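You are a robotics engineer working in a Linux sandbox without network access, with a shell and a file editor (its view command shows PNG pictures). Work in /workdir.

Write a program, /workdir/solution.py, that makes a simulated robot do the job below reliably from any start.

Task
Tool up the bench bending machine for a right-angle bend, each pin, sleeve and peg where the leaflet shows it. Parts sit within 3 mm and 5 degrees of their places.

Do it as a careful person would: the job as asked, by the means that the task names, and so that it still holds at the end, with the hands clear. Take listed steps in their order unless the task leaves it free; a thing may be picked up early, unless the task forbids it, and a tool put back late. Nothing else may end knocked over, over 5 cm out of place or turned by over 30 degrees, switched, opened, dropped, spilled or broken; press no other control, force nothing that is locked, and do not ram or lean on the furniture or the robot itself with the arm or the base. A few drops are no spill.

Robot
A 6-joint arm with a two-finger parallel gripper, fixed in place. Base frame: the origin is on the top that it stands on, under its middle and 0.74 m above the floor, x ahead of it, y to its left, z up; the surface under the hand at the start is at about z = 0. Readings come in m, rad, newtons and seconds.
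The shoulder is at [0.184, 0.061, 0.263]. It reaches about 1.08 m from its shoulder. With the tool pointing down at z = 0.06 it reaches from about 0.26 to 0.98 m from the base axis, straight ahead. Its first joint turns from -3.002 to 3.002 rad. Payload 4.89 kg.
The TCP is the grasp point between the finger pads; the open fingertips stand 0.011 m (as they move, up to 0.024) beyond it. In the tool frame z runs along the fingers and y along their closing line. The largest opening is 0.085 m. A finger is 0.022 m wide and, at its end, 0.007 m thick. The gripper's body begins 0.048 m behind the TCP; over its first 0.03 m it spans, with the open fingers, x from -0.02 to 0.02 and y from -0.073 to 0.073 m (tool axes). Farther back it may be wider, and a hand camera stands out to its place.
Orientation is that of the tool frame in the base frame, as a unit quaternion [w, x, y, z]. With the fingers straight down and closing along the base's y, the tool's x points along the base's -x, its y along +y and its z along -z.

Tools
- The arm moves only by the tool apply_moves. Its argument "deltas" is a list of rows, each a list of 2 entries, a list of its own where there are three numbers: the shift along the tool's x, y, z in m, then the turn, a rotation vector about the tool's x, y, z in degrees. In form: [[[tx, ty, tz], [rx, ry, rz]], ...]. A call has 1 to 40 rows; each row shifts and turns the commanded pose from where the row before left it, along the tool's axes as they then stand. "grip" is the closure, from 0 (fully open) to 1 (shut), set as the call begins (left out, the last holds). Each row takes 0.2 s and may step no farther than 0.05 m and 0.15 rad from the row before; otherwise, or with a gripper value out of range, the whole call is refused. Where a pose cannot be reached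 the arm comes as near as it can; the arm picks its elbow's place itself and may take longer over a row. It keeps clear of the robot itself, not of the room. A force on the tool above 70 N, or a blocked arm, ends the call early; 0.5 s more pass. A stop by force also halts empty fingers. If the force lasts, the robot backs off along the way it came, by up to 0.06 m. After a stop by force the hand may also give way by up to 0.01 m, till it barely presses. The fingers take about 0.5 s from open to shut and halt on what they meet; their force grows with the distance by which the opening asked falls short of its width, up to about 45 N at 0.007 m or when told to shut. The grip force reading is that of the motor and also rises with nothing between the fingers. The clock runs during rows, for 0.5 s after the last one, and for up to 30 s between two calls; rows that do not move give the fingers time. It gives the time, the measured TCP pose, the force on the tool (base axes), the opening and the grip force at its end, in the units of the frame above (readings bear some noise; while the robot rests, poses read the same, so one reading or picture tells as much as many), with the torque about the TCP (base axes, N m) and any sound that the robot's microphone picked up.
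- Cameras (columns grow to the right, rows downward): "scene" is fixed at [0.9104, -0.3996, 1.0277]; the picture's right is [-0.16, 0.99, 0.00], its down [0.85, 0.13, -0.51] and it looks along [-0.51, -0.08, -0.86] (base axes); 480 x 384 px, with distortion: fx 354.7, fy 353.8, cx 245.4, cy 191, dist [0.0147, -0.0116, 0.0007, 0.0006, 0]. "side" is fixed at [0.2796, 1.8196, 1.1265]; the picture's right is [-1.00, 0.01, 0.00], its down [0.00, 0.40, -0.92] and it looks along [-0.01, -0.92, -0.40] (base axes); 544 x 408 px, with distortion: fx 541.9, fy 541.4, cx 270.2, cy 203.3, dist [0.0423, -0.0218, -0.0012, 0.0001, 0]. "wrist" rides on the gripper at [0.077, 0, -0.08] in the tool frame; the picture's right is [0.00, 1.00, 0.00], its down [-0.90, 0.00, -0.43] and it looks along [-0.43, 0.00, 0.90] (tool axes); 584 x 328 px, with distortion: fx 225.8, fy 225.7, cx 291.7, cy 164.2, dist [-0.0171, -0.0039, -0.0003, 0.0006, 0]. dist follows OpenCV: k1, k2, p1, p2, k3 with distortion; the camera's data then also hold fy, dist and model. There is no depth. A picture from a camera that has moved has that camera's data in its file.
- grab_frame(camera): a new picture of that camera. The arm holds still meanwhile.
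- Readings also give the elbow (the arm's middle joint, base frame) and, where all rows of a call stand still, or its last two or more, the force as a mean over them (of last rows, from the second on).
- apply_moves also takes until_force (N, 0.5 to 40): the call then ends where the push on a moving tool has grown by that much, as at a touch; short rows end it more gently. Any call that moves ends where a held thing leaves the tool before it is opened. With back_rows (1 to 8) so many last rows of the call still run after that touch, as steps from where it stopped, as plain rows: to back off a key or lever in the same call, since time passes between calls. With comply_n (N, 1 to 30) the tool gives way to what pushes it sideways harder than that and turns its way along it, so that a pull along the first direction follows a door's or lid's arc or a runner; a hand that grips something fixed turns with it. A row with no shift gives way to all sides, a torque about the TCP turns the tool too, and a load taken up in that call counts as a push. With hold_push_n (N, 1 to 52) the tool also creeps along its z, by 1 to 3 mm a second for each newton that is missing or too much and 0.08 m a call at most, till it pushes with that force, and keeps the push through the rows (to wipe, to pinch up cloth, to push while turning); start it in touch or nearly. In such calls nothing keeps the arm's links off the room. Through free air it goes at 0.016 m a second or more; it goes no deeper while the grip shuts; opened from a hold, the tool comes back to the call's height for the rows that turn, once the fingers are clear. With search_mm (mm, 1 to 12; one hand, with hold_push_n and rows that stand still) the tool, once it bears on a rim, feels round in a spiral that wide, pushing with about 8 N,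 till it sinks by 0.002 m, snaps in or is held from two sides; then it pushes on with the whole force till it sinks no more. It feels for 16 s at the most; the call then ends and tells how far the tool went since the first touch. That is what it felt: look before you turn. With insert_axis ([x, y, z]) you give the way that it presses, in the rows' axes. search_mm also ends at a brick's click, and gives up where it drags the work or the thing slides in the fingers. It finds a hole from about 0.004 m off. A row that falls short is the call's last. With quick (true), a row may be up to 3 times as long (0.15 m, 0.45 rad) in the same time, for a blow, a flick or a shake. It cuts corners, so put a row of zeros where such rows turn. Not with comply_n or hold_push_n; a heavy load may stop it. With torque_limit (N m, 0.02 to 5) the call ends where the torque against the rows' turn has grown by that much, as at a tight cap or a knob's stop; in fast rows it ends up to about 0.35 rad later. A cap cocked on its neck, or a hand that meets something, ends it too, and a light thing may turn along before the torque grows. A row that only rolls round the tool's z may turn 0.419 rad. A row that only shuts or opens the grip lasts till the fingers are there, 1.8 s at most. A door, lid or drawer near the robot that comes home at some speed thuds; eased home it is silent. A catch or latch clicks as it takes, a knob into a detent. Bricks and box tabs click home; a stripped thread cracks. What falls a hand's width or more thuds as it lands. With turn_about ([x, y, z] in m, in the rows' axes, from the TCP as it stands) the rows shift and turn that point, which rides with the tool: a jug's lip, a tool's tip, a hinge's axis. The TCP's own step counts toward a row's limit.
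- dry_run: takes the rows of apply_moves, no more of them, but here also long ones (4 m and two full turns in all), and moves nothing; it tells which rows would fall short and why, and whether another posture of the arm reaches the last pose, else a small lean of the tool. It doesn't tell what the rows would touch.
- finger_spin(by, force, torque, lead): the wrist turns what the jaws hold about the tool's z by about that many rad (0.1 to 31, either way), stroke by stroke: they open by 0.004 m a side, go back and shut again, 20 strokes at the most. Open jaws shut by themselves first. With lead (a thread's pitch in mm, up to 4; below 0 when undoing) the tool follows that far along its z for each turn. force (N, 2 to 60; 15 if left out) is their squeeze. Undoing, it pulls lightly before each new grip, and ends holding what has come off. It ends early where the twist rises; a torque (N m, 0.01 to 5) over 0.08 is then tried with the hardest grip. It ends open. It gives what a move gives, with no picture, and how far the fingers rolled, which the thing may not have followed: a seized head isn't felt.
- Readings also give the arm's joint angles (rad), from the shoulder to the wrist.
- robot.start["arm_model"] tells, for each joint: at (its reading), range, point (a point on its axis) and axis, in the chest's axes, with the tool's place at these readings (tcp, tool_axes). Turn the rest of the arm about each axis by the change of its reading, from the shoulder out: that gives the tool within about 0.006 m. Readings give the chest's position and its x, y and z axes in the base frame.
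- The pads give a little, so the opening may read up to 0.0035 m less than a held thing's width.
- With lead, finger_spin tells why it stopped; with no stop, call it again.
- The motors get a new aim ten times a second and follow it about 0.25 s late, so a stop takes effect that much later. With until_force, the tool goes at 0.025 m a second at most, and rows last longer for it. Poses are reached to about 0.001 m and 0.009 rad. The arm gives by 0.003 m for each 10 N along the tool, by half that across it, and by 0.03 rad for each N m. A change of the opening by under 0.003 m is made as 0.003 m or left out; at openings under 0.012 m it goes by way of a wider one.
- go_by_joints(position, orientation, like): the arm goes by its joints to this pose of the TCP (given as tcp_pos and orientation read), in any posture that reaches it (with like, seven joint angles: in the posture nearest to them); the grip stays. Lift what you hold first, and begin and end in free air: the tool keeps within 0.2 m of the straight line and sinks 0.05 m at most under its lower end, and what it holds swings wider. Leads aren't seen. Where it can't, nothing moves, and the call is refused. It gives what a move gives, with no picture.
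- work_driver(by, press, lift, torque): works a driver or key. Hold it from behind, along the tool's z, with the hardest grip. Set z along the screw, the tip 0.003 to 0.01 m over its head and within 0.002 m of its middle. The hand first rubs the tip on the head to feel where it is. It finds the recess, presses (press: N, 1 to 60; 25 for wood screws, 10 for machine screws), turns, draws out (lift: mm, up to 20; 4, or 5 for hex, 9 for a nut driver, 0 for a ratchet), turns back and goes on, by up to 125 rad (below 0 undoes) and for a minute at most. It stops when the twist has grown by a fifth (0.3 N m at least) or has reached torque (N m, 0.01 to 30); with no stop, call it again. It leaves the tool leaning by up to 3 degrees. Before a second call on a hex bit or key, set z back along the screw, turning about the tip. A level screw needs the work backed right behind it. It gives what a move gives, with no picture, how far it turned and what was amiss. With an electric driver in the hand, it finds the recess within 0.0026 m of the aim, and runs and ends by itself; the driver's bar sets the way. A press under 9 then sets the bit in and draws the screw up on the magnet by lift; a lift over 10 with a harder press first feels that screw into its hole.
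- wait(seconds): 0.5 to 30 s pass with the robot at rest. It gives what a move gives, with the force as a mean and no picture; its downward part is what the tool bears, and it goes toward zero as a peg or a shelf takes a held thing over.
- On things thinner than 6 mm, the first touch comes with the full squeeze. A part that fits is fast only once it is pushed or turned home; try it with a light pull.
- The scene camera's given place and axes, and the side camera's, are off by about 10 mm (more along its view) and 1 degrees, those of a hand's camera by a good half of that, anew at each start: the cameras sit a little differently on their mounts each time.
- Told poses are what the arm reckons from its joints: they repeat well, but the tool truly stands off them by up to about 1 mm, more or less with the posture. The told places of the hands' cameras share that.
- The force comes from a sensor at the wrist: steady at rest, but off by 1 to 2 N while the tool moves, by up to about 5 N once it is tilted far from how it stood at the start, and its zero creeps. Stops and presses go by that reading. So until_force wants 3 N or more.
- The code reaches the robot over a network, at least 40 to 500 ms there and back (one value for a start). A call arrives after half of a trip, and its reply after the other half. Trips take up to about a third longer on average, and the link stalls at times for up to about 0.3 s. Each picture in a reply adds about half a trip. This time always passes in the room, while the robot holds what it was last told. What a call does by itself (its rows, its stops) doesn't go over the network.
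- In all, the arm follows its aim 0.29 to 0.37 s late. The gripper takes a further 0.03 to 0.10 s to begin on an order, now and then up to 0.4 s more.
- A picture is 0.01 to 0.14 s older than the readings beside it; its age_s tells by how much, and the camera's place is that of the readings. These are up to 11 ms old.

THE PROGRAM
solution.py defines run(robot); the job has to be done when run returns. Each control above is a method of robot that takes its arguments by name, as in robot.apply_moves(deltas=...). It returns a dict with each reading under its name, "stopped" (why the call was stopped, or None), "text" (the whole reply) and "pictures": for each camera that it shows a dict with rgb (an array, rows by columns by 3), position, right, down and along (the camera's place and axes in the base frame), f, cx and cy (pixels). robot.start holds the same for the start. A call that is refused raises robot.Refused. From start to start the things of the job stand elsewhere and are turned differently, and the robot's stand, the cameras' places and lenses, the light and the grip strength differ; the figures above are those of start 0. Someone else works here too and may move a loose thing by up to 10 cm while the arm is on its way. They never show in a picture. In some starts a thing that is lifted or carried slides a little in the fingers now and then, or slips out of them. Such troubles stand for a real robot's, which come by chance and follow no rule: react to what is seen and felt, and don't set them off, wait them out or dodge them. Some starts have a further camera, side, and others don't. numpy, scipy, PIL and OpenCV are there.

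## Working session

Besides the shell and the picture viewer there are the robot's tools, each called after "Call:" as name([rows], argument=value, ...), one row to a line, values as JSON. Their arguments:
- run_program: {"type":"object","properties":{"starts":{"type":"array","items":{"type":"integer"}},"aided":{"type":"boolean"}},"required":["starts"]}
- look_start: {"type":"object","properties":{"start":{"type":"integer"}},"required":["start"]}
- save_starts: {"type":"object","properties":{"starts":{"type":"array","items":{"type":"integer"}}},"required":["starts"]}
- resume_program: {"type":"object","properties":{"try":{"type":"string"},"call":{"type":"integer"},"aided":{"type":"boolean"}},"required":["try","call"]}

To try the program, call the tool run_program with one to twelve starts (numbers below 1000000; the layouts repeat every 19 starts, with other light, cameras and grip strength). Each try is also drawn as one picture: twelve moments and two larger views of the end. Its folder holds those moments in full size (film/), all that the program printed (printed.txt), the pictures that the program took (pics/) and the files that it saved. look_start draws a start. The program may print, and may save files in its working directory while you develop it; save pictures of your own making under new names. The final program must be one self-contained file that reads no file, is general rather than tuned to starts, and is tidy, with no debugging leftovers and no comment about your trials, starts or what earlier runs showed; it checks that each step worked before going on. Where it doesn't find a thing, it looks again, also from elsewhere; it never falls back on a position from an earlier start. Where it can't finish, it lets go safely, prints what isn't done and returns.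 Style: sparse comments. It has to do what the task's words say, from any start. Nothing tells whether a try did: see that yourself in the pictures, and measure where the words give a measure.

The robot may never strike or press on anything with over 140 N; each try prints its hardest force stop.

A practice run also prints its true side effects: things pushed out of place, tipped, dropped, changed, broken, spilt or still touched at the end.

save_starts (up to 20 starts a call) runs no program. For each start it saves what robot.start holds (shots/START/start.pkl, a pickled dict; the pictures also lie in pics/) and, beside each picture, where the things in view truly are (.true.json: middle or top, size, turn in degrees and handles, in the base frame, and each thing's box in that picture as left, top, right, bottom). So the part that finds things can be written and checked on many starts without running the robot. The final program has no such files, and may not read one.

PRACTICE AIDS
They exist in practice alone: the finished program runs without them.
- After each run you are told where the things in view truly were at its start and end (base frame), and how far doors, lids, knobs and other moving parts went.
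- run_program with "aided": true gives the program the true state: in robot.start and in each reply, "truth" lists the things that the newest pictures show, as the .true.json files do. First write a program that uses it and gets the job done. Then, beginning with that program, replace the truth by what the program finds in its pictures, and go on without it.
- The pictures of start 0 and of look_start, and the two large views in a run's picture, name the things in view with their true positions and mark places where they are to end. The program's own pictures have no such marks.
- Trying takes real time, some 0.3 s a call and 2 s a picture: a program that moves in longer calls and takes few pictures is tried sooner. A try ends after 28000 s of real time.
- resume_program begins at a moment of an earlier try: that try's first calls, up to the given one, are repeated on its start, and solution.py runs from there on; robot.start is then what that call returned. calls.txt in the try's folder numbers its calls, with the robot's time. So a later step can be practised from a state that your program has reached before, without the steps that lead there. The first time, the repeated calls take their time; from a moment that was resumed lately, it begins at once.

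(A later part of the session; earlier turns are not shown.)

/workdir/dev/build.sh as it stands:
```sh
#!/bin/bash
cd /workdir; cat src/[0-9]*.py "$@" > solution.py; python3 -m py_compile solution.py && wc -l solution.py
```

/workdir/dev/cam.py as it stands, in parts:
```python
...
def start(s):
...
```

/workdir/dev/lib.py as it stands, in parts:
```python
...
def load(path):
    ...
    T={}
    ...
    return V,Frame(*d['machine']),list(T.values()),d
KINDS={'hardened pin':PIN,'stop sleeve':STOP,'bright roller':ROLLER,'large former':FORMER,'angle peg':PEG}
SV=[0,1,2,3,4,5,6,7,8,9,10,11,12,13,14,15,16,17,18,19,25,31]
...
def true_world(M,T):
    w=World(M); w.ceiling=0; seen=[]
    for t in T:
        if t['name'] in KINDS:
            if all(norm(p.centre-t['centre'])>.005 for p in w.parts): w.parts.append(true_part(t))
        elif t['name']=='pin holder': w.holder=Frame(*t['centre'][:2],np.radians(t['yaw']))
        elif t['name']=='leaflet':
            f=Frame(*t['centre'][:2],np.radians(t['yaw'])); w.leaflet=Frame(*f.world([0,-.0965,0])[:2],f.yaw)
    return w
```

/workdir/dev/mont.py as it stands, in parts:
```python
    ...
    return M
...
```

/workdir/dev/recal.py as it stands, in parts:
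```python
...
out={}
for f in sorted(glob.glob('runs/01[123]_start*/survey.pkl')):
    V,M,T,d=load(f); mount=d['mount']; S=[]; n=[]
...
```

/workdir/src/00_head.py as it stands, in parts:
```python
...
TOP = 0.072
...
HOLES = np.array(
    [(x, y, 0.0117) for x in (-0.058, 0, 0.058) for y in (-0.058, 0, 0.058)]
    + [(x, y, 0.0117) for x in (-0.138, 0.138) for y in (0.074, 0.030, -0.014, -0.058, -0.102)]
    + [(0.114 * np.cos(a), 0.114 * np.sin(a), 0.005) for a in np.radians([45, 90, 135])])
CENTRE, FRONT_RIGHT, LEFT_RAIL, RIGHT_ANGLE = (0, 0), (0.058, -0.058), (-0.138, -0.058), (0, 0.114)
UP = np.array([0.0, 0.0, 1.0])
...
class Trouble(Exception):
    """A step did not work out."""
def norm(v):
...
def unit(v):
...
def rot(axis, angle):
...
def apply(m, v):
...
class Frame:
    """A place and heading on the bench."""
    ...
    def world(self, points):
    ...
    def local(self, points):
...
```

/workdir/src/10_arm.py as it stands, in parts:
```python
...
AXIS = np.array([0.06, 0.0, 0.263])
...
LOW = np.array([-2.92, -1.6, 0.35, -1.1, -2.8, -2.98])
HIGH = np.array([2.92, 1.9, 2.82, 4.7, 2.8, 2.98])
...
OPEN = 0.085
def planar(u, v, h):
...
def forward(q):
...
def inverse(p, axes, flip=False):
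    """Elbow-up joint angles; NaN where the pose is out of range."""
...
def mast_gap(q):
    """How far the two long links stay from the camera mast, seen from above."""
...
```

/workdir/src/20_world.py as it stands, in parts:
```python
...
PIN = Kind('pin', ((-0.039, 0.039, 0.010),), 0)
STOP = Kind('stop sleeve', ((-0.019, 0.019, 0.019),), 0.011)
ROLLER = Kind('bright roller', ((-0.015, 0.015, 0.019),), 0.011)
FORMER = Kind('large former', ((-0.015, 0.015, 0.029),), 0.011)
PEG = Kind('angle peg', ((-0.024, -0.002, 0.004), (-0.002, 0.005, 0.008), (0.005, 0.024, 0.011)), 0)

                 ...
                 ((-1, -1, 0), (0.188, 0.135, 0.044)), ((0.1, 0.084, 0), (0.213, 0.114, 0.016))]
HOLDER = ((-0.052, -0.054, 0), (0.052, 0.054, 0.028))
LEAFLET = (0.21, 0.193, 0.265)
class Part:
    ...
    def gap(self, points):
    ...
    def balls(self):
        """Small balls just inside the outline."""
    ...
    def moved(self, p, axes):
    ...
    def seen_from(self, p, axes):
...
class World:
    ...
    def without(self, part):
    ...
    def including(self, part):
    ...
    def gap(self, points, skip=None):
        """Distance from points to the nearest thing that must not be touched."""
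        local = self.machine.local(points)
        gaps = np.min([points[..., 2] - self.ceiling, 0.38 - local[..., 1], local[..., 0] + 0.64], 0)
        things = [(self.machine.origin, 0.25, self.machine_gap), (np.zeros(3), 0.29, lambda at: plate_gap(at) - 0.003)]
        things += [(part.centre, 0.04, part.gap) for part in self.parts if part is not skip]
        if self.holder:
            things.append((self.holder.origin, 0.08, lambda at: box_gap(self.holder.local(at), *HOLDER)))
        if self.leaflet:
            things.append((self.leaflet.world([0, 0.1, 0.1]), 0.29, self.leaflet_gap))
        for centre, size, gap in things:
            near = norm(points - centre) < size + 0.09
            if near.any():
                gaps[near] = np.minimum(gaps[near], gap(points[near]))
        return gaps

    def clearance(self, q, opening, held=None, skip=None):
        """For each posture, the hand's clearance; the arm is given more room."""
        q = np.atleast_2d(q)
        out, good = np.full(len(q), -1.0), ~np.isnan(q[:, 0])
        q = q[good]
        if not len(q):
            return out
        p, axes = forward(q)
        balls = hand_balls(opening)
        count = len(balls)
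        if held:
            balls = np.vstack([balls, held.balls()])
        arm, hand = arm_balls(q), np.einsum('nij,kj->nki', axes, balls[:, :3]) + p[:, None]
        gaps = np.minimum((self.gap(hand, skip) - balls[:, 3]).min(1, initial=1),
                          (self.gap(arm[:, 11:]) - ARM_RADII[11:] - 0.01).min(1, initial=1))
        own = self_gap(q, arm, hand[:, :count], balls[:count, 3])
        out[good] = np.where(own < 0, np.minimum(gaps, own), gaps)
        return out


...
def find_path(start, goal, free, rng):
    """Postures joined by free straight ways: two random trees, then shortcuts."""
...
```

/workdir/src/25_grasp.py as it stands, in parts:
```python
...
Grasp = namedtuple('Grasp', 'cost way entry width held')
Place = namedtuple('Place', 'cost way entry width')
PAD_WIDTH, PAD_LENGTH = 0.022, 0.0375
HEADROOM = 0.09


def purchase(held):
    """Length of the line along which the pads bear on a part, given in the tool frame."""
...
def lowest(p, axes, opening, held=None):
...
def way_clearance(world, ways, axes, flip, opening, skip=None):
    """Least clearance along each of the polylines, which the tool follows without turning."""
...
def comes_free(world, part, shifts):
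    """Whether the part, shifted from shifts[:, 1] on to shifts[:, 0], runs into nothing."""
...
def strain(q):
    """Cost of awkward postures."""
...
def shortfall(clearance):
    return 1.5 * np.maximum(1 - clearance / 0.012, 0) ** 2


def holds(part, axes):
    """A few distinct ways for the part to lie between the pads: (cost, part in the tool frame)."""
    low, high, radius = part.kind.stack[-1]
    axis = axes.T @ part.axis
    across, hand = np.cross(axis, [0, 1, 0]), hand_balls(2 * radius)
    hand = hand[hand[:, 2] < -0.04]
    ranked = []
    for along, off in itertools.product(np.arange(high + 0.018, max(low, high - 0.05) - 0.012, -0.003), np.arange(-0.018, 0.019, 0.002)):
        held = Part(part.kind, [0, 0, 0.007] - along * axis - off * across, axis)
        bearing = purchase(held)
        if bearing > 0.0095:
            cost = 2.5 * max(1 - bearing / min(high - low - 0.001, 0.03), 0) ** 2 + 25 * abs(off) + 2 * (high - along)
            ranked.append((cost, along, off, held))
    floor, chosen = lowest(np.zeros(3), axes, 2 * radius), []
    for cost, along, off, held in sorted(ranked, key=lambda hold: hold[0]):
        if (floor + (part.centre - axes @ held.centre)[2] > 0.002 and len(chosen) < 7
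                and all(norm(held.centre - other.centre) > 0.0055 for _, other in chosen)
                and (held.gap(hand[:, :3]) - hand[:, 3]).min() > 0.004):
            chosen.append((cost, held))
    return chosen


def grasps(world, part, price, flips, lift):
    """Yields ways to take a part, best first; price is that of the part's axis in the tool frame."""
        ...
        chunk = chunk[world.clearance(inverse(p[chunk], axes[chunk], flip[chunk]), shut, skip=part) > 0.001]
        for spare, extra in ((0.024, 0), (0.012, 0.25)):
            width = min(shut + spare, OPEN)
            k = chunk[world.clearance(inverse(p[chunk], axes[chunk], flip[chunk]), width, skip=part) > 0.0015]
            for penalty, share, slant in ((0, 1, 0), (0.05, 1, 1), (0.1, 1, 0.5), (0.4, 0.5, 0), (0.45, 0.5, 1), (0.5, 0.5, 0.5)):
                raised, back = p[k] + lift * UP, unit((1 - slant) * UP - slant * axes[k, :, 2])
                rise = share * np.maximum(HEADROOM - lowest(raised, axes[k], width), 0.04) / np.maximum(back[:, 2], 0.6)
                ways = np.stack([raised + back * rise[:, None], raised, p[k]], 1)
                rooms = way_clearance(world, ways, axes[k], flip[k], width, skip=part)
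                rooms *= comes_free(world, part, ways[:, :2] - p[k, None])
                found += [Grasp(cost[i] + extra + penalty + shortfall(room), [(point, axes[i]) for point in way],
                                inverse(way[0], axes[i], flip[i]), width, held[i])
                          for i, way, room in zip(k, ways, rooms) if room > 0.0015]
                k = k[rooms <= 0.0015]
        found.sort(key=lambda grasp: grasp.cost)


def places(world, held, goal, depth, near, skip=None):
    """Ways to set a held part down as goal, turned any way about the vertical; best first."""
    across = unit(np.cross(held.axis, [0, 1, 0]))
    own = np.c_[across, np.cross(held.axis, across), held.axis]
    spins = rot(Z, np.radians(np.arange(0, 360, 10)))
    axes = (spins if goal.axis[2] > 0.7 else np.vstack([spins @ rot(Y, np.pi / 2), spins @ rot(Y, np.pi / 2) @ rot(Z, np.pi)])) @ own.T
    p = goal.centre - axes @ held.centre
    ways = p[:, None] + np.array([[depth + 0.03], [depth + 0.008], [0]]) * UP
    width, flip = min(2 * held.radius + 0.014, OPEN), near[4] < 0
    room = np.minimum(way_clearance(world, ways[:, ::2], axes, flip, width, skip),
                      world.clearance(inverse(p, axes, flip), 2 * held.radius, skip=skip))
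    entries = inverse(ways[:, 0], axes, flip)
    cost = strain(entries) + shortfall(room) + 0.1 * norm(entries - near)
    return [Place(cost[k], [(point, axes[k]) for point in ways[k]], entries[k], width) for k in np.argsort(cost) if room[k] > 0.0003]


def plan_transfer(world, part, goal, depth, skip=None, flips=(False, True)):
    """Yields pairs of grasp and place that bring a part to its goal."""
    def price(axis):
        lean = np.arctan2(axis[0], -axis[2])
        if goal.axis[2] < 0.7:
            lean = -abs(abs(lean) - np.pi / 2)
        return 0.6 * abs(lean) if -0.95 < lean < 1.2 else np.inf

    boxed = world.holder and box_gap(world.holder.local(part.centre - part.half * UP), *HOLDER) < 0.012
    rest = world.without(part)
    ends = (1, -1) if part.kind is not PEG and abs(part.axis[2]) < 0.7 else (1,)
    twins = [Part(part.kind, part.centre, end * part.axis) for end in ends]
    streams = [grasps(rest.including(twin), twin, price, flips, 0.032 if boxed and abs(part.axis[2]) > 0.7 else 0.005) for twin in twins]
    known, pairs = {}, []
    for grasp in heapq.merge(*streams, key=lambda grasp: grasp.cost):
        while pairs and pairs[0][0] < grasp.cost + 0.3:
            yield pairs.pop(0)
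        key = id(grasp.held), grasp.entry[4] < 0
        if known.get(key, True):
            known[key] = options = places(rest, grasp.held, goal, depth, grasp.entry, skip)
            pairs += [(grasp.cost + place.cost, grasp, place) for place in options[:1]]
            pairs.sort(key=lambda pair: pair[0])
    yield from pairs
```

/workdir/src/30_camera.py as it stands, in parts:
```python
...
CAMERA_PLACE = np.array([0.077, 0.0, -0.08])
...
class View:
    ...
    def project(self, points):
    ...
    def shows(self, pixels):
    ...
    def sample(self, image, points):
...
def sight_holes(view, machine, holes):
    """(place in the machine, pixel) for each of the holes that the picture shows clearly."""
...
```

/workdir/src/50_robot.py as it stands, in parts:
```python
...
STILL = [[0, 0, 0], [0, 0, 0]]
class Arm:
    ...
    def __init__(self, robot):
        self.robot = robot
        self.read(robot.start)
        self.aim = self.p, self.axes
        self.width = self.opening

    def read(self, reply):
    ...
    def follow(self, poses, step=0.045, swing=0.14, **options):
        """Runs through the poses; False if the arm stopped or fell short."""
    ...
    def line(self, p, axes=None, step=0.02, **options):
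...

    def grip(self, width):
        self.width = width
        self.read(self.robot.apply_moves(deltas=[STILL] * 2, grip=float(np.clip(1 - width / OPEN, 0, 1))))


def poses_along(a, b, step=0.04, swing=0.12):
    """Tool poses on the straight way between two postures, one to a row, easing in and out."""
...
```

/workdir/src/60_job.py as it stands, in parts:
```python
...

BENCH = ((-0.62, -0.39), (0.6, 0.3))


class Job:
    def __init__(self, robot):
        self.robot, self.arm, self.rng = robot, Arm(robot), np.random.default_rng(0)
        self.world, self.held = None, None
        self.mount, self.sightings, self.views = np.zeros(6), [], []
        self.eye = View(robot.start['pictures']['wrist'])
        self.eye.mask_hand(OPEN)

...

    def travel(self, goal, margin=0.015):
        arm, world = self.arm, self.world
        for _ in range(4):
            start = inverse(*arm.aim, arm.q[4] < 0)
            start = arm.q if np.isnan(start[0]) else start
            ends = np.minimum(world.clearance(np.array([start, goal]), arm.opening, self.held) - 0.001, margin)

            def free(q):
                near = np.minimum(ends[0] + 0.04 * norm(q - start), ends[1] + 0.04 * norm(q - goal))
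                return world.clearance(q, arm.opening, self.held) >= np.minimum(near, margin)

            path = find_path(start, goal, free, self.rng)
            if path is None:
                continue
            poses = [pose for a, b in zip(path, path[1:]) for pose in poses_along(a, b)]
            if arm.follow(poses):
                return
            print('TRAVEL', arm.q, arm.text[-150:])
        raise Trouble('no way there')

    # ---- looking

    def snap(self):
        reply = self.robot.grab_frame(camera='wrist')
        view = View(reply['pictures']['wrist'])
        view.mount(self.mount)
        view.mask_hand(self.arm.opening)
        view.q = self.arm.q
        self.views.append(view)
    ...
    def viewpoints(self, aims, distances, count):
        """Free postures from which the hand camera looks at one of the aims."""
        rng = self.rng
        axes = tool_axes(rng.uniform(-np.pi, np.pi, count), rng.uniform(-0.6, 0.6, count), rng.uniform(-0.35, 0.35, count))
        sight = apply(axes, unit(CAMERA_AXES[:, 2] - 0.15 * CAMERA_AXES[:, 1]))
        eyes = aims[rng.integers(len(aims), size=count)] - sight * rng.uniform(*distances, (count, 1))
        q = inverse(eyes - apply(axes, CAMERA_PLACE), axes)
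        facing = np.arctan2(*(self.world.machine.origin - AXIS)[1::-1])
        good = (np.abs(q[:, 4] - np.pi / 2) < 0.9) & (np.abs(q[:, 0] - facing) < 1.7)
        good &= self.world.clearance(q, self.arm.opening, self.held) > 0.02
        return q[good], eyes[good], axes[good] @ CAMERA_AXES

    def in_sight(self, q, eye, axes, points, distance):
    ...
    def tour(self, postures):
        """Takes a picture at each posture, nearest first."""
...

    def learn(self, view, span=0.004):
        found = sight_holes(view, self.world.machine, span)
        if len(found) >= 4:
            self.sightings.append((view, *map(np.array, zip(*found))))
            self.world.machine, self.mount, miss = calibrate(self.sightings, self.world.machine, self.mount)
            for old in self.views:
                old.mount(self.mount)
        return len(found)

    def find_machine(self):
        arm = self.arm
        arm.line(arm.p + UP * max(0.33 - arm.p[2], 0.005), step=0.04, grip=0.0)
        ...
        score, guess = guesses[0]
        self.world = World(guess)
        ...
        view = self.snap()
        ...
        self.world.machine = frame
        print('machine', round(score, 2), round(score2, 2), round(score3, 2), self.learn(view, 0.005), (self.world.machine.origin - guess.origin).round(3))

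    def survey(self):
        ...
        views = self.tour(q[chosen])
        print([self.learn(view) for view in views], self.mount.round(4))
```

```bash
cd /workdir && python3 - <<'E'
exec(open('/workdir/dev/lib.py').read())
for s in (4,10,12,17,18):
    V,M,T,d=load('tmp/sv%d.pkl'%s); w=true_world(M,T); p=[p for p in w.parts if p.kind is PEG][0]
    w.parts=[p]
    print(s,'peg',M.local(p.centre),p.axis@M.axes,'holder',M.local(w.holder.origin),np.degrees(w.holder.yaw-M.yaw))
    G=list(grasps(w,p,lambda a:0,(False,),.005)); L={}
    for g in G:
        l=int(round(np.degrees(np.arctan2(g.held.axis[0],-g.held.axis[2])))); L.setdefault(l,[]).append(g)
    for l,gs in sorted(L.items()):
        g=gs[0]; goal=Part(PEG,M.world([0,.114,.074]))
        print('  ',l,len(gs),round(g.cost,2),purchase(g.held),g.held.centre, len(places(w.without(p),g.held,goal,.022,g.entry)) if abs(l)<70 else '')
E
```

```text
4 peg [-0.2049  0.0426  0.024 ] [ 0.  0. -1.] holder [-0.3081  0.01    0.    ] -3.9807639347371553
   -172 8 0.87 0.014 [0.0063 0.     0.0048] 
   -165 18 0.95 0.011 [0.0039 0.     0.008 ] 
   -158 6 1.17 0.011 [0.0037 0.     0.0085] 
   -150 6 1.21 0.011 [0.0052 0.     0.01  ] 
   -142 6 1.52 0.01 [0.0063 0.     0.0119] 
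   150 6 1.31 0.011 [-0.0052  0.      0.01  ] 
   158 6 1.27 0.011 [-0.0037  0.      0.0085] 
   165 18 1.04 0.011 [-0.0039  0.      0.008 ] 
   172 8 0.95 0.014 [-0.0063  0.      0.0048] 
   180 4 0.95 0.015 [0.006 0.    0.004] 
10 peg [-0.2332 -0.0048  0.024 ] [ 0.  0. -1.] holder [-0.3054 -0.0548  0.    ] -359.55753839975847
   -172 92 0.66 0.015 [0.0004 0.     0.004 ] 
   -165 39 0.66 0.013000000000000001 [-0.0019  0.      0.0065] 
   -158 25 0.72 0.014 [-0.0018  0.      0.0062] 
   -150 12 0.78 0.014 [-0.     0.     0.007] 
   -142 6 0.86 0.015 [0.0016 0.     0.0082] 
   142 4 1.55 0.015 [-0.0016  0.      0.0082] 
   150 12 0.84 0.014 [0.    0.    0.007] 
   158 23 0.75 0.014 [0.0018 0.     0.0062] 
   165 39 0.67 0.013000000000000001 [0.0019 0.     0.0065] 
   172 86 0.66 0.015 [-0.0004  0.      0.004 ] 
   180 73 0.44 0.015 [-0.     0.     0.004] 
12 peg [-0.2767  0.0542  0.011 ] [0.9416 0.3367 0.    ] holder [-0.3544  0.0457  0.    ] -342.32683823441636
   -120 6 1.15 0.017 [ 0.0164 -0.      0.0114] 
   -112 8 1.01 0.018000000000000002 [ 0.0157 -0.      0.0135] 
   -105 6 0.85 0.018000000000000002 [ 0.0147 -0.      0.0155] 
   -98 14 0.54 0.017 [ 0.017  -0.      0.0209] 
   -90 12 0.46 0.018000000000000002 [ 0.015 -0.     0.023] 
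   -83 14 0.53 0.018000000000000002 [ 0.0128 -0.      0.0248] 
   -75 6 0.82 0.018000000000000002 [ 0.0143 -0.      0.0232] 
   -68 8 0.96 0.018000000000000002 [ 0.0148 -0.      0.0261] 0
   75 6 1.05 0.018000000000000002 [-0.0143  0.      0.0232] 
   83 14 0.49 0.018000000000000002 [-0.0128  0.      0.0248] 
   90 12 0.42 0.018000000000000002 [-0.015  0.     0.023] 
   98 14 0.5 0.017 [-0.017   0.      0.0209] 
   105 6 0.8 0.018000000000000002 [-0.0147  0.      0.0155] 
   112 8 0.95 0.018000000000000002 [-0.0157  0.      0.0135] 
   120 6 1.08 0.017 [-0.0164  0.      0.0114] 
   128 6 1.18 0.016 [-0.0168  0.      0.0092] 
   135 6 1.48 0.016 [-0.0148  0.      0.0091] 
17 peg [-0.2721  0.006   0.011 ] [0.9929 0.1188 0.    ] holder [-0.3478 -0.0297  0.    ] 1.8210426749213742
   -120 6 1.26 0.017 [0.0164 0.     0.0114] 
   -112 8 1.06 0.018000000000000002 [0.0157 0.     0.0135] 
   -105 6 0.87 0.018000000000000002 [0.0147 0.     0.0155] 
   -98 14 0.56 0.017 [0.017  0.     0.0209] 
   -90 12 0.48 0.018000000000000002 [0.015 0.    0.023] 
   -83 14 0.55 0.018000000000000002 [0.0128 0.     0.0248] 
   -75 6 0.84 0.018000000000000002 [0.0143 0.     0.0232] 
   -68 8 0.98 0.018000000000000002 [0.0148 0.     0.0261] 1
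   75 6 1.05 0.018000000000000002 [-0.0143 -0.      0.0232] 
   83 14 0.49 0.018000000000000002 [-0.0128 -0.      0.0248] 
   90 12 0.42 0.018000000000000002 [-0.015 -0.     0.023] 
   98 14 0.5 0.017 [-0.017  -0.      0.0209] 
   105 6 0.8 0.018000000000000002 [-0.0147 -0.      0.0155] 
   112 8 0.98 0.018000000000000002 [-0.0157 -0.      0.0135] 
   120 6 1.17 0.017 [-0.0164 -0.      0.0114] 
18 peg [-0.2862  0.0386  0.011 ] [0.7667 0.642  0.    ] holder [-0.3439 -0.0197  0.    ] 29.942484997978593
   -120 6 1.15 0.017 [ 0.0164 -0.      0.0114] 
   -112 8 0.99 0.018000000000000002 [ 0.0157 -0.      0.0135] 
   -105 6 0.81 0.018000000000000002 [ 0.0147 -0.      0.0155] 
   -98 14 0.5 0.017 [ 0.017  -0.      0.0209] 
   -90 12 0.42 0.018000000000000002 [ 0.015 -0.     0.023] 
   -83 14 0.49 0.018000000000000002 [ 0.0128 -0.      0.0248] 
   -75 6 0.79 0.018000000000000002 [ 0.0143 -0.      0.0232] 
   -68 8 0.93 0.018000000000000002 [ 0.0148 -0.      0.0261] 0
   -60 4 1.35 0.012 [ 0.0044 -0.      0.0234] 0
   75 6 1.04 0.018000000000000002 [-0.0143  0.      0.0232] 
   83 14 0.49 0.018000000000000002 [-0.0128  0.      0.0248] 
   90 12 0.42 0.018000000000000002 [-0.015  0.     0.023] 
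   98 14 0.5 0.017 [-0.017   0.      0.0209] 
   105 6 0.81 0.018000000000000002 [-0.0147  0.      0.0155] 
   112 8 0.99 0.018000000000000002 [-0.0157  0.      0.0135] 
   120 6 1.15 0.017 [-0.0164  0.      0.0114] 
   128 6 1.29 0.016 [-0.0168  0.      0.0092] 
```

```bash
cd /workdir && python3 - <<'E'
s=open('src/25_grasp.py').read()
a=s.index('def places('); b=s.index('def plan_transfer')
s=s[:a]+'''def places(world, held, goal, depth, near, skip=None):
    """Ways to set a held part down as goal, turned any way about the vertical; best first."""
    across = unit(np.cross(held.axis, [0, 1, 0]))
    own = np.c_[across, np.cross(held.axis, across), held.axis]
    spins = rot(Z, np.radians(np.arange(0, 360, 10)))
    if abs(goal.axis[2]) > 0.7:
        axes = spins @ np.diag([1, 1, 1] if goal.axis[2] > 0 else [1, -1, -1]) @ own.T
    else:
        axes = np.vstack([spins @ rot(Y, np.pi / 2) @ rot(Z, spin) for spin in (0, np.pi)]) @ own.T
    shut, flip = 2 * held.radius, near[4] < 0
    width = min(shut + 0.014, OPEN)
    p = goal.centre - axes @ held.centre
    short = np.maximum((TOP if depth else 0) + 0.0015 - lowest(p, axes, shut), 0)
    ways = p[:, None] + planar(depth + 0.03, depth + 0.008, short)[..., None] * UP
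    room = np.minimum(way_clearance(world, ways[:, ::2], axes, flip, width, skip),
                      world.clearance(inverse(ways[:, 2], axes, flip), shut, skip=skip))
    entries = inverse(ways[:, 0], axes, flip)
    cost = strain(entries) + shortfall(room) + 0.1 * norm(entries - near) + 150 * short
    return [Place(cost[k], [(point, axes[k]) for point in ways[k]], entries[k], width, short[k])
            for k in np.argsort(cost) if room[k] > 0.0003 and short[k] < 0.006]


'''+s[b:]
s=s.replace("'cost way entry width')","'cost way entry width short')")
s=s.replace("""        if goal.axis[2] < 0.7:
            lean = -abs(abs(lean) - np.pi / 2)
""","""        if goal.axis[2] < -0.7:
            lean = np.arctan2(-axis[0], axis[2])
        elif goal.axis[2] < 0.7:
            lean = -abs(abs(lean) - np.pi / 2)
""")
s+='''def free_spots(world, part):
    """Places on the bench with room all round, nearest and roomiest first."""
    (x0, y0), (x1, y1) = BENCH
    spots = world.machine.world(planar(np.arange(x0 + 0.1, x1 - 0.1, 0.02), np.arange(y0 + 0.13, y1, 0.02)[:, None], 0.012).reshape(-1, 3))
    rest = world.without(part)
    rest.ceiling = -1
    worth = np.minimum(rest.gap(spots), 0.1) - 0.08 * norm(spots - part.centre) - 0.2 * np.maximum(abs(norm(spots - AXIS) - 0.62) - 0.1, 0)
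    for _ in range(4):
        best = spots[np.argmax(worth)]
        yield best * [1, 1, 0]
        worth[norm(spots - best) < 0.07] = -1


def plan_steps(world, part, goal, depth, skip=None):
    """Yields (goal, grasp, place) for the next transfer: straight to the goal, or first to a free spot."""
    direct = plan_transfer(world, part, goal, depth, skip)
    put_off = []
    for cost, grasp, place in itertools.islice(direct, 6):
        if cost > 3.5:
            put_off.append((goal, grasp, place))
        else:
            yield goal, grasp, place
    lying, inverted = abs(part.axis[2]) < 0.7, part.axis[2] < -0.7
    stances = [(UP, part.half)] if part.kind is not PEG and (lying or not put_off) else []
    stances += [((1, 0, 0), part.radius)] * (lying or part.kind is PEG) + [(-UP, part.half)] * inverted
    for spot, (axis, height) in itertools.product(free_spots(world, part), stances):
        stop = Part(part.kind, spot + height * UP, axis)
        for cost, grasp, place in itertools.islice(plan_transfer(world, part, stop, 0), 1):
            left = grasp.held.moved(place.way[-1][0] - place.short * UP, place.way[-1][1])
            onward = plan_transfer(world.without(part).including(left), left, goal, depth, skip)
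            if left.axis[2] < -0.7 or any(cost < 3.5 for cost, *_ in itertools.islice(onward, 1)):
                yield left, grasp, place
    yield from put_off


'''
open('src/25_grasp.py','w').write(s)
s=open('src/60_job.py').read()
s=s.replace("BENCH = ((-0.62, -0.39), (0.6, 0.3))\n\n","")
open('src/60_job.py','w').write(s)
s=open('src/20_world.py').read()
s=s.replace("HOLDER = (","BENCH = ((-0.62, -0.39), (0.6, 0.3))\nHOLDER = (")
s=s.replace("part.centre, 0.04, part.gap","part.centre, 0.04, part.gap").replace("< size + 0.09","< size + 0.1")
open('src/20_world.py','w').write(s)
E
cat > dev/feas.py <<'E'
exec(open('/workdir/dev/lib.py').read())
STEPS=[(PIN,CENTRE),(PIN,FRONT_RIGHT),(PIN,LEFT_RAIL),(STOP,LEFT_RAIL),(ROLLER,FRONT_RIGHT),(FORMER,CENTRE),(PEG,RIGHT_ANGLE)]
for s in (map(int,sys.argv[1:]) if sys.argv[1:] else range(19)):
    V,M,T,d=load('tmp/sv%d.pkl'%s); w=true_world(M,T); done=[]; out=[]; t0=time.time()
    for kind,xy in STEPS:
        z,depth={PIN:(TOP-.03+.039,.03),PEG:(TOP+.002,.022)}.get(kind,(TOP+kind.stack[0][1],.048))
        goal=Part(kind,M.world([*xy,z]))
        for it in range(4):
            best=None
            for p in [p for p in w.parts if p.kind is kind and p not in done]:
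                r=next(plan_steps(w,p,goal,depth),None)
                if r and (best is None or r[1].cost+r[2].cost+3*(r[0] is not goal)<best[0]): best=r[1].cost+r[2].cost+3*(r[0] is not goal),r,p
            if not best: out.append(kind.name[-4:]+' NONE'); w=w.without(p).including(goal); break
            c,(g0,g,pl),p=best; ax=g.way[-1][1]
            out.append('%s%s %.1f l%d>%d b%d s%.0f'%('F' if g.entry[4]<0 else '',kind.name[-4:],c,np.degrees(np.arcsin(ax[2,0])),np.degrees(np.arcsin(pl.way[0][1][2,0])),purchase(g.held)*1000,pl.short*1000)+('' if g0 is goal else ' ->%s %s'%(M.local(g0.centre).round(2),g0.axis.round(1))) if c>1.5 else 'ok')
            w=w.without(p).including(g0)
            if g0 is goal: break
        done.append(goal)
    print(s,'%.0fs'%(time.time()-t0),' | '.join(out),flush=True)
E
(python3 dev/feas.py 4 10 11 > tmp/f1.txt &  python3 dev/feas.py 12 17 18 > tmp/f2.txt; wait; cat tmp/f1.txt tmp/f2.txt)
```

```text
Traceback (most recent call last):
  File "/workdir/dev/feas.py", line 11, in <module>
    r=next(plan_steps(w,p,goal,depth),None)
  File "/workdir/src/25_grasp.py", line 187, in plan_steps
    stances += [((1, 0, 0), part.radius)] * (lying or part.kind is PEG) + [(-UP, part.half)] * inverted
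               ~~~~~~~~~~~~~~~~~~~~~~~~~~~^~~~~~~~~~~~~~~~~~~~~~~~~~~~~
TypeError: can't multiply sequence by non-int of type 'numpy.bool'
Traceback (most recent call last):
  File "/workdir/dev/feas.py", line 11, in <module>
    r=next(plan_steps(w,p,goal,depth),None)
  File "/workdir/src/25_grasp.py", line 187, in plan_steps
    stances += [((1, 0, 0), part.radius)] * (lying or part.kind is PEG) + [(-UP, part.half)] * inverted
                                                                          ~~~~~~~~~~~~~~~~~~~^~~~~~~~~~
TypeError: can't multiply sequence by non-int of type 'numpy.bool'
```

```bash
cd /workdir && python3 - <<'E'
s=open('src/25_grasp.py').read()
a=s.index("    stances = [(UP, part.half)]"); b=s.index("    for spot, (axis, height)")
s=s[:a]+'''    stances = [(UP, part.half)] if part.kind is not PEG else []
    if lying or part.kind is PEG:
        stances.append(((1, 0, 0), part.radius))
    if inverted:
        stances.append((-UP, part.half))
'''+s[b:]
open('src/25_grasp.py','w').write(s)
E
(python3 dev/feas.py 4 10 11 > tmp/f1.txt &  python3 dev/feas.py 12 17 18 > tmp/f2.txt; wait; cat tmp/f1.txt tmp/f2.txt)
```

```text
4 31s ok | ok | ok | Feeve 2.6 l14>14 b23 s0 | ok | Frmer 2.0 l22>22 b20 s0 |  peg 4.7 l0>0 b15 s0 ->[-0.2  -0.24  0.02] [ 0.  0. -1.] |  peg 6.4 l52>-37 b10 s0 ->[-0.2  -0.24  0.01] [ 1.  -0.2 -0. ] |  peg 2.2 l-22>67 b13 s0
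10 26s ok | ok | pin 2.2 l-22>67 b23 s0 | ok | ok | ok |  peg 4.0 l7>7 b10 s0 ->[-0.26 -0.22  0.02] [ 0. -0. -1.] |  peg 6.4 l52>-37 b10 s0 ->[-0.26 -0.22  0.01] [ 0.2  1.  -0. ] |  peg 2.1 l-22>67 b13 s0
11 7s ok | ok | ok | ok | ok | ok | ok
12 5s ok | ok | ok | ok | ok | ok |  peg 3.5 l0>0 b18 s0 ->[-0.12  0.24  0.01] [-0.2 -1.   0. ] |  peg 2.7 l-22>67 b13 s0
17 7s ok | ok | ok | ok | ok | rmer 1.8 l29>29 b17 s0 |  peg 3.5 l0>0 b18 s0 ->[-0.22 -0.24  0.01] [-0.9  0.3  0. ] |  peg 2.2 l-22>67 b13 s0
18 5s ok | ok | ok | ok | ok | ok |  peg NONE
```

```bash
cd /workdir && python3 - <<'E'
s=open('src/25_grasp.py').read()
a=s.index("                rooms = way_clearance(world, ways, axes[k]"); b=s.index("        found.sort(")
s=s[:a]+'''                good = (way_clearance(world, ways, axes[k], flip[k], width, part) > 0.0015) & comes_free(world, part, ways - p[k, None])
                ways, done, k = ways[good], k[good], k[~good]
                tight = shortfall(way_clearance(world, ways[:, ::2] + TIP_ROOM, axes[done], flip[done], width, part))
                found += [Grasp(cost[i] + extra + penalty + more, [(point, axes[i]) for point in way],
                                inverse(way[0], axes[i], flip[i]), width, held[i]) for i, way, more in zip(done, ways, tight)]
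'''+s[b:]
s=s.replace("HEADROOM = 0.09\n","HEADROOM = 0.09\nTIP_ROOM = 0.009 * UP  # heights are well known, so fingertips may come close to what lies under them\n")
s=s.replace("""    cost = strain(entries) + shortfall(room) + 0.1""","""    cost = strain(entries) + shortfall(world.clearance(inverse(ways[:, 2] + TIP_ROOM, axes, flip), width, skip=skip)) + 0.1""")
s=s.replace("return 0.6 * abs(lean) if","return 0.4 * abs(lean) + 0.5 * lean ** 2 if")
s=s.replace("return 1.5 * np.maximum(1 - clearance / 0.012, 0) ** 2","return 1.5 * np.clip(1 - clearance / 0.012, 0, 1) ** 2")
s=s.replace("if bearing > 0.0095:","if bearing > 0.0085:").replace("len(chosen) < 7","len(chosen) < 8").replace("> 0.0055 for _, other","> 0.0045 for _, other")
open('src/25_grasp.py','w').write(s)
E
(python3 dev/feas.py 0 1 2 3 4 5 6 7 8 9 > tmp/f1.txt &  python3 dev/feas.py 10 11 12 13 14 15 16 17 18 > tmp/f2.txt; wait; cat tmp/f1.txt tmp/f2.txt)
```

```text
0 5s ok | ok | ok | Feeve 2.0 l29>29 b30 s0 | ok | ok | ok
1 7s ok | ok | ok | ok | ok | ok | ok
2 4s ok | ok | ok | ok | ok | ok | ok
3 4s ok | ok | ok | ok | ok | ok | ok
4 13s ok | ok | ok | Feeve 2.2 l14>14 b27 s0 | ok | Frmer 1.7 l22>22 b25 s0 |  peg 3.6 l7>7 b14 s0 ->[-0.2  -0.24  0.02] [-0. -0. -1.] |  peg 4.8 l59>-30 b15 s3 ->[-0.2  -0.24  0.01] [ 0.9 -0.3  0. ] |  peg 1.7 l52>-37 b14 s0
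5 7s ok | ok | ok | Feeve 1.7 l22>22 b29 s0 | ok | Frmer 2.3 l37>37 b24 s0 | ok
6 6s ok | ok | ok | Feeve 2.2 l45>45 b30 s0 | ok | Frmer 2.3 l29>29 b18 s0 | ok
7 5s ok | ok | ok | ok | ok | Frmer 2.1 l37>37 b24 s0 | ok
8 4s ok | ok | ok | ok | ller 1.6 l52>52 b24 s0 | ok | ok
9 5s ok | ok | ok | ok | ok | ok | ok
10 13s ok | ok | pin 1.7 l59>-30 b19 s0 | ok | ok | ok |  peg 3.1 l0>0 b15 s0 ->[-0.26 -0.22  0.02] [ 0.  0. -1.] |  peg 4.8 l59>-30 b15 s3 ->[-0.26 -0.22  0.01] [0. 1. 0.] |  peg 1.7 l-37>52 b17 s0
11 7s ok | ok | ok | ok | ok | ok | ok
12 6s ok | ok | ok | ok | ok | ok |  peg 3.3 l0>0 b18 s0 ->[-0.12  0.24  0.01] [-0.2 -1.   0. ] |  peg 2.4 l-22>67 b13 s0
13 5s ok | ok | ok | Feeve 1.6 l22>22 b29 s0 | ok | ok | ok
14 6s ok | ok | ok | ok | ller 1.9 l52>52 b24 s0 | ok | ok
15 5s ok | ok | ok | ok | ok | ok | ok
16 6s ok | ok | ok | ok | Fller 2.2 l22>22 b20 s0 | ok | ok
17 5s ok | ok | ok | ok | ok | ok |  peg 3.3 l0>0 b18 s0 ->[-0.22 -0.24  0.01] [-0.9  0.3  0. ] |  peg 1.7 l-45>45 b16 s1
18 8s ok | ok | ok | ok | ok | ok |  peg NONE
```

```bash
cd /workdir && python3 - <<'E'
s=open('src/25_grasp.py').read()
a=s.index("def plan_steps(")
s=s[:a]+'''def plan_steps(world, part, goal, depth, skip=None):
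    """Yields (goal, grasp, place) for the next transfer: straight to the goal, or first to a free spot."""
    fallback = []
    for cost, grasp, place in itertools.islice(plan_transfer(world, part, goal, depth, skip), 6):
        if cost < 3.5:
            yield goal, grasp, place
        else:
            fallback.append((cost, goal, grasp, place))
    stances = [(UP, part.half)] if part.kind is not PEG else []
    if part.axis[2] < 0.7 or part.kind is PEG:
        stances.append(((1, 0, 0), part.radius))
    if part.axis[2] < -0.7:
        stances.append((-UP, part.half))
    rest = world.without(part)
    for (axis, height), spot in itertools.product(stances, free_spots(world, part)):
        stop = Part(part.kind, spot + height * UP, axis)
        for _, grasp, _ in itertools.islice(plan_transfer(world, part, stop, 0), 1):
            tried = []
            for place in places(rest, grasp.held, stop, 0, grasp.entry):
                left = grasp.held.moved(place.way[-1][0] - place.short * UP, place.way[-1][1])
                if any(left.axis @ other > 0.4 for other in tried):
                    continue
                tried.append(left.axis)
                onward = next(plan_transfer(rest.including(left), left, goal, depth, skip), (np.inf,))[0]
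                if onward < 2.1 or left.axis[2] < -0.7:
                    yield left, grasp, place
                elif np.isfinite(onward):
                    fallback.append((onward + 2, left, grasp, place))
    for _, *step in sorted(fallback, key=lambda step: step[0]):
        yield step


'''
open('src/25_grasp.py','w').write(s)
E
python3 dev/feas.py 12 18;  python3 - <<'E'
exec(open('/workdir/dev/lib.py').read())
V,M,T,d=load('tmp/sv18.pkl'); w=true_world(M,T); p=[p for p in w.parts if p.kind is PEG][0]; w.parts=[p]
print([M.local(x).round(2) for x in free_spots(w,p)])
G=list(grasps(w,p,lambda a:0,(False,),.005)); print(len(G))
print(comes_free(w,p,np.array([[[0,0,.1],[0,0,.005],[0,0,0]]])))
b=p.balls(); print([(w.gap(b[:,:3]+[0,0,z],p)-b[:,3]).min().round(4) for z in np.linspace(.005,.1,12)])
E
```

```text
12 5s ok | ok | ok | ok | ok | ok |  peg 3.5 l0>0 b18 s0 ->[-0.12  0.24  0.01] [-0.5  0.9  0. ] |  peg 1.7 l-37>52 b17 s0
18 6s ok | ok | ok | ok | ok | ok |  peg 3.4 l0>0 b18 s0 ->[-0.2  -0.24  0.01] [-0. -1.  0.] |  peg 1.5 l59>-30 b17 s0
[array([-0.2 , -0.24,  0.  ]), array([-0.12, -0.24,  0.  ]), array([-0.04, -0.24,  0.  ]), array([0.06, 0.24, 0.  ])]
226
[ True]
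[np.float64(0.0034), np.float64(0.0034), np.float64(0.0051), np.float64(0.0117), np.float64(0.0197), np.float64(0.028), np.float64(0.0365), np.float64(0.045), np.float64(0.0536), np.float64(0.0621), np.float64(0.0707), np.float64(0.0793)]
```

```bash
cd /workdir && python3 - <<'E'
s=open('src/20_world.py').read()
s=s.replace("""        out, good = np.full(len(q), -1.0), ~np.isnan(q[:, 0])
""","""        out, good = np.full(len(q), -1.0), ~np.isnan(q[:, 0])
""")
open('src/20_world.py','w').write(s)

s=open('src/50_robot.py').read()
s=s.replace('''    def grip(self, width):
        self.width = width
        self.read(self.robot.apply_moves(deltas=[STILL] * 2, grip=float(np.clip(1 - width / OPEN, 0, 1))))
''','''    def settle(self, p, axes, point):
        """Nudges the aim until a point that rides with the tool is where the pose would put it."""
        for _ in range(3):
            miss = p + axes @ point - self.p - self.axes @ point
            if norm(miss) < 0.0004 or not self.line(self.aim[0] + 0.7 * miss):
                break

    def grip(self, width):
        self.read(self.robot.apply_moves(deltas=[STILL], grip=float(np.clip(1 - width / OPEN, 0, 1))))

    def press(self, force, **options):
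        """Pushes straight down, whichever way the hand leans."""
        self.read(self.robot.apply_moves(deltas=[STILL] * 8, hold_push_n=force, insert_axis=(-self.axes[2]).tolist(), **options))
        self.aim = self.p, self.axes

    def swing(self, q):
        p, axes = forward(q)
        x, y, z, w = Rotation.from_matrix(axes).as_quat().tolist()
        self.read(self.robot.go_by_joints(position=p.tolist(), orientation=[w, x, y, z], like=np.insert(q, 2, 0).tolist()))
        self.aim = (p, axes) if norm(self.p - p) < 0.0025 else (self.p, self.axes)
''')
s=s.replace("        self.width = self.opening\n","")
open('src/50_robot.py','w').write(s)

s=open('src/60_job.py').read()
a=s.index("    def travel("); b=s.index("    # ---- looking")
s=s[:a]+'''    def posture(self):
        q = inverse(*self.arm.aim, self.arm.q[4] < 0)
        return self.arm.q if np.isnan(q[0]) else q

    def route(self, start, goal, margin=0.015):
        """A free path that stays above the loose parts, except near its ends."""
        def room(q):
            height = lowest(*forward(q), self.arm.opening, self.held) - HEADROOM
            return np.c_[self.world.clearance(q, self.arm.opening, self.held), margin + height / 4]

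        first, last = room(np.array([start, goal])) - 0.001

        def free(q):
            need = np.minimum(first + 0.04 * norm(q - start)[:, None], last + 0.04 * norm(q - goal)[:, None])
            return np.all(room(q) >= np.minimum(need, margin), 1) & (np.sin(q[:, 4]) * np.sign(goal[4]) > 0.24)

        return find_path(start, goal, free, self.rng)

    def travel(self, goal):
        if goal[4] * self.arm.q[4] < 0:
            self.flip_wrist(goal)
        for _ in range(3):
            path = self.route(self.posture(), goal)
            if path is None:
                break
            if self.arm.follow([pose for a, b in zip(path, path[1:]) for pose in poses_along(a, b)]):
                return
            print('TRAVEL', self.arm.q, self.arm.stopped, self.arm.text[-200:])
            if self.arm.stopped:
                raise Trouble('stopped on the way: %s' % self.arm.stopped)
        raise Trouble('no way there')

    def flip_wrist(self, goal):
        """Takes the wrist through its stretched posture, high up and clear of everything."""
        here = self.posture()
        middle = (here + goal) / 2
        options = np.clip(middle + self.rng.normal(0, [0.4, 0.3, 0.3, 0.4, 0, 0.3], (300, 6)), LOW, HIGH)
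        sweeps = options[:, None] * [1, 1, 1, 1, 0, 1] + np.outer(np.linspace(0.35, -0.35, 5) * np.sign(here[4]), np.eye(6)[4])
        postures = sweeps.reshape(-1, 6)
        good = self.world.clearance(postures, self.arm.opening, self.held) > 0.06
        good &= (mast_gap(postures) > 0.03) & (forward(postures)[0][:, 2] > 0.3)
        for sweep in sorted(sweeps[good.reshape(-1, 5).all(1)], key=lambda sweep: norm(sweep[2] - middle))[:3]:
            try:
                self.travel(sweep[0])
                self.arm.swing(sweep[-1])
            except self.robot.Refused as refusal:
                print('REFUSED', refusal)
                continue
            print('flip', sweep[-1].round(2), self.arm.q)
            if goal[4] * self.arm.q[4] > 0:
                return
        raise Trouble('the wrist would not turn over')

'''+s[b:]
s=s.replace('''        facing = np.arctan2(*(self.world.machine.origin - AXIS)[1::-1])
        good = (np.abs(q[:, 4] - np.pi / 2) < 0.9) & (np.abs(q[:, 0] - facing) < 1.7)
''','''        facing = np.arctan2(*(self.world.machine.origin - AXIS)[1::-1])
        good = (np.abs(np.abs(q[:, 4]) - np.pi / 2) < 0.9) & (np.abs(q[:, 0] - facing) < 1.7) & (q[:, 0] > -2.2)
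''')
s=s.replace("q = inverse(eyes - apply(axes, CAMERA_PLACE), axes)","q = inverse(eyes - apply(axes, CAMERA_PLACE), axes, self.arm.q[4] < 0)")
s=s.replace('''    def learn(self, view, span=0.004):
        found = sight_holes(view, self.world.machine, span)''','''    def learn(self, view):
        found = sight_holes(view, self.world.machine, HOLES)''').replace("self.learn(view, 0.005)","self.learn(view)")
s=s.rstrip()+'''

    def study_machine(self, distances, count):
        """Looks at the holes from several sides, to pin down the machine and the camera."""
        holes = self.world.machine.world(planar(HOLES[:, 0], HOLES[:, 1], TOP))
        q, eyes, axes = (a[:120] for a in self.viewpoints(holes[:9], distances, 1000))
        worth = np.array([self.in_sight(*option, holes, 0.5).mean() for option in zip(q, eyes, axes)])
        worth *= np.exp(-0.15 * norm(q - self.arm.q))
        chosen = []
        for _ in range(count):
            chosen.append(int(np.argmax(worth)))
            worth *= norm((axes - axes[chosen[-1]]).reshape(-1, 9)) ** 0.5
        print([self.learn(view) for view in self.tour(q[chosen])], (self.mount * 1000).round(1))

    # ---- handling

    def pick(self, part, grasp):
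        arm = self.arm
        p, axes = grasp.way[-1]
        if not arm.follow(grasp.way[1:], 0.02, until_force=6):
            print('BLOCKED', arm.stopped, arm.p - p)
            arm.follow(grasp.way[:1], 0.02)
            raise Trouble('something is in the way of the fingers')
        arm.settle(p, axes, grasp.held.centre)
        held = part.seen_from(arm.p, arm.axes)
        arm.grip(0)
        if abs(arm.opening + 0.0005 - 2 * part.radius) > 0.003:
            print('MISSED', arm.opening)
            arm.grip(grasp.width)
            arm.follow(grasp.way[1::-1], 0.02)
            raise Trouble('the fingers missed')
        self.held = Part(part.kind, held.centre * [1, 0, 1], held.axis * [1, 0, 1])
        self.world.parts.remove(part)
        if not arm.follow(grasp.way[1::-1], 0.02, until_force=25):
            raise Trouble('lifting failed: %s' % arm.stopped)

    def put(self, goal, place, depth):
        arm, axes = self.arm, place.way[-1][1]
        self.travel(place.entry)
        self.check_held()
        seat = goal.centre - axes @ self.held.centre + place.short * UP
        point = self.held.centre - self.held.half * self.held.axis
        arm.line(seat + (depth + 0.006) * UP, axes, until_force=6)
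        arm.settle(seat + (depth + 0.006) * UP, axes, point)
        extra = 0 if place.short else 0.002
        arm.line(arm.aim[0] - (depth + 0.006 + extra) * UP, until_force=7)
        left = arm.p[2] - seat[2]
        print(' down', goal.kind.name, 'left %.1f' % (left * 1000), 'off', ((arm.p - seat)[:2] * 1000).round(1), arm.force, arm.stopped)
        if left > 0.002 and depth:
            arm.press(10, search_mm=5)
            print(' search left %.1f' % ((arm.p[2] - seat[2]) * 1000), ((arm.p - seat)[:2] * 1000).round(1), arm.force, arm.stopped, arm.text[-120:])
        arm.grip(place.width)
        self.held = None
        self.world.parts.append(goal)
        arm.line(arm.aim[0] * [1, 1, 0] + place.way[0][0][2] * UP + 0.015 * UP)


'''
open('src/60_job.py','w').write(s)
E
cat > dev/t_aided.py <<'E'
import pickle, time
KINDS={'hardened pin':PIN,'stop sleeve':STOP,'bright roller':ROLLER,'large former':FORMER,'angle peg':PEG}
np.set_printoptions(precision=3,suppress=True,linewidth=170)
class Dev(Job):
    tag = ''
    def log(self, reply):
        self.truth = reply.get('truth') or []
        self.rec.append(dict(picture=reply['pictures']['wrist'], q=self.arm.q, p=self.arm.p, axes=self.arm.axes, opening=self.arm.opening, truth=self.truth, tag=self.tag,
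                             held=self.held and (self.held.kind.name, self.held.centre, self.held.axis), t=reply.get('time_s')))
    def true_part(self, t, hint=None):
        yaw = np.radians(t['yaw'])
        ax = UP if t['tilt']<45 else -UP if t['tilt']>135 else np.array([np.sin(yaw),-np.cos(yaw),0])
        if abs(ax[2])<.5 and t['name']=='angle peg':
            v=self.views[-1]; c=np.array(t['centre'])
            for v in self.views[::-1]:
                if v.shows(v.project(c)): break
            red=lambda P:(lambda x:x[0]-x[1])(v.sample(v.rgb,P[None,None])[0,0].astype(float))
            if red(c+.015*ax)<red(c-.015*ax): ax=-ax
        return Part(KINDS[t['name']], t['centre'], ax)
    def check_held(self, tag='held'):
        self.tag=tag; self.snap()
        ts=[t for t in self.truth if KINDS.get(t['name']) is self.held.kind]
        if not ts: print(' held not in view'); return
        t=min(ts,key=lambda t:norm(t['centre']-self.arm.p)); w=self.held.moved(self.arm.p,self.arm.axes)
        d=self.arm.axes.T@(t['centre']-w.centre)*1000
        if norm(d)>1.5 or abs(t['tilt']-np.degrees(np.arccos(w.axis[2])))>1.5: print(' ',tag,'slide',d.round(1),'tilt',t['tilt'],'expected %.0f'%np.degrees(np.arccos(w.axis[2])),'open',self.arm.opening)
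        if norm(d)>2: self.held.centre=self.held.centre+d*[1,0,1]/1000
    def relook(self, part, tag):
        self.tag=tag; self.snap()
        ts=[t for t in self.truth if KINDS.get(t['name']) is part.kind]
        if not ts: print(' not in view'); return True
        t=min(ts,key=lambda t:norm(t['centre']-part.centre))
        if norm(t['centre']-part.centre)>.002:
            print(' MOVED',tag,part.kind.name,t['centre']-part.centre,t['tilt']); new=self.true_part(t); part.centre,part.axis=new.centre,new.axis; return False
        return True
    def work(self):
        self.tag='survey'
        self.find_machine(); self.study_machine((.3,.4),2); self.survey()
        w=self.world; w.ceiling=0
        for r in [self.robot.start]+self.rec:
            for t in r['truth']:
                if t['name'] in KINDS:
                    if all(norm(p.centre-t['centre'])>.005 for p in w.parts): w.parts.append(self.true_part(t))
                elif t['name']=='pin holder': w.holder=Frame(*t['centre'][:2],np.radians(t['yaw']))
                elif t['name']=='leaflet':
                    f=Frame(*t['centre'][:2],np.radians(t['yaw'])); w.leaflet=Frame(*f.world([0,-.0965,0])[:2],f.yaw)
        if not w.leaflet: print('NO LEAFLET'); return
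        self.tag='machine'; self.study_machine((.16,.24),3)
        done=[]; M=w.machine
        for kind,xy in [(PIN,CENTRE),(PIN,FRONT_RIGHT),(PIN,LEFT_RAIL),(STOP,LEFT_RAIL),(ROLLER,FRONT_RIGHT),(FORMER,CENTRE),(PEG,RIGHT_ANGLE)]:
            z,depth={PIN:(TOP-.03+.039,.03),PEG:(TOP+.002,.022)}.get(kind,(TOP+kind.stack[0][1],.048))
            goal=Part(kind,M.world([*xy,z]))
            for it in range(6):
                part=max([p for p in w.parts if p.kind is kind and p not in done],key=lambda p:w.gap(p.centre[None]+[0,0,.03],p)[0])
                stop,grasp,place=next(plan_steps(w,part,goal,depth))
                print(kind.name,'cost %.1f lean %d>%d'%(grasp.cost+place.cost,np.degrees(np.arcsin(grasp.way[0][1][2,0])),np.degrees(np.arcsin(place.way[0][1][2,0]))),'F'*int(grasp.entry[4]<0),'' if stop is goal else 'stage')
                self.arm.grip(grasp.width)
                self.travel(grasp.entry)
                if not self.relook(part,'entry'): continue
                try: self.pick(part,grasp)
                except Trouble as e:
                    print('TROUBLE',e)
                    if self.held: raise
                    self.relook(part,'after'); continue
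                self.check_held('lifted')
                self.put(stop,place,depth if stop is goal else 0)
                self.relook(stop,'placed')
                if stop is goal: break
            done.append(goal)
def run(robot):
    job = Dev(robot); job.rec = []
    try: job.work()
    except Trouble as e: print('TROUBLE',e)
    finally:
        m = job.world.machine; print('cpu',round(time.process_time()))
        pickle.dump(dict(rec=job.rec, mount=job.mount, machine=(*m.origin[:2], m.yaw), truth=robot.start.get('truth'), start=robot.start['pictures']), open('survey.pkl', 'wb'))
E
dev/build.sh dev/t_aided.py
```

```text
1118 solution.py
```

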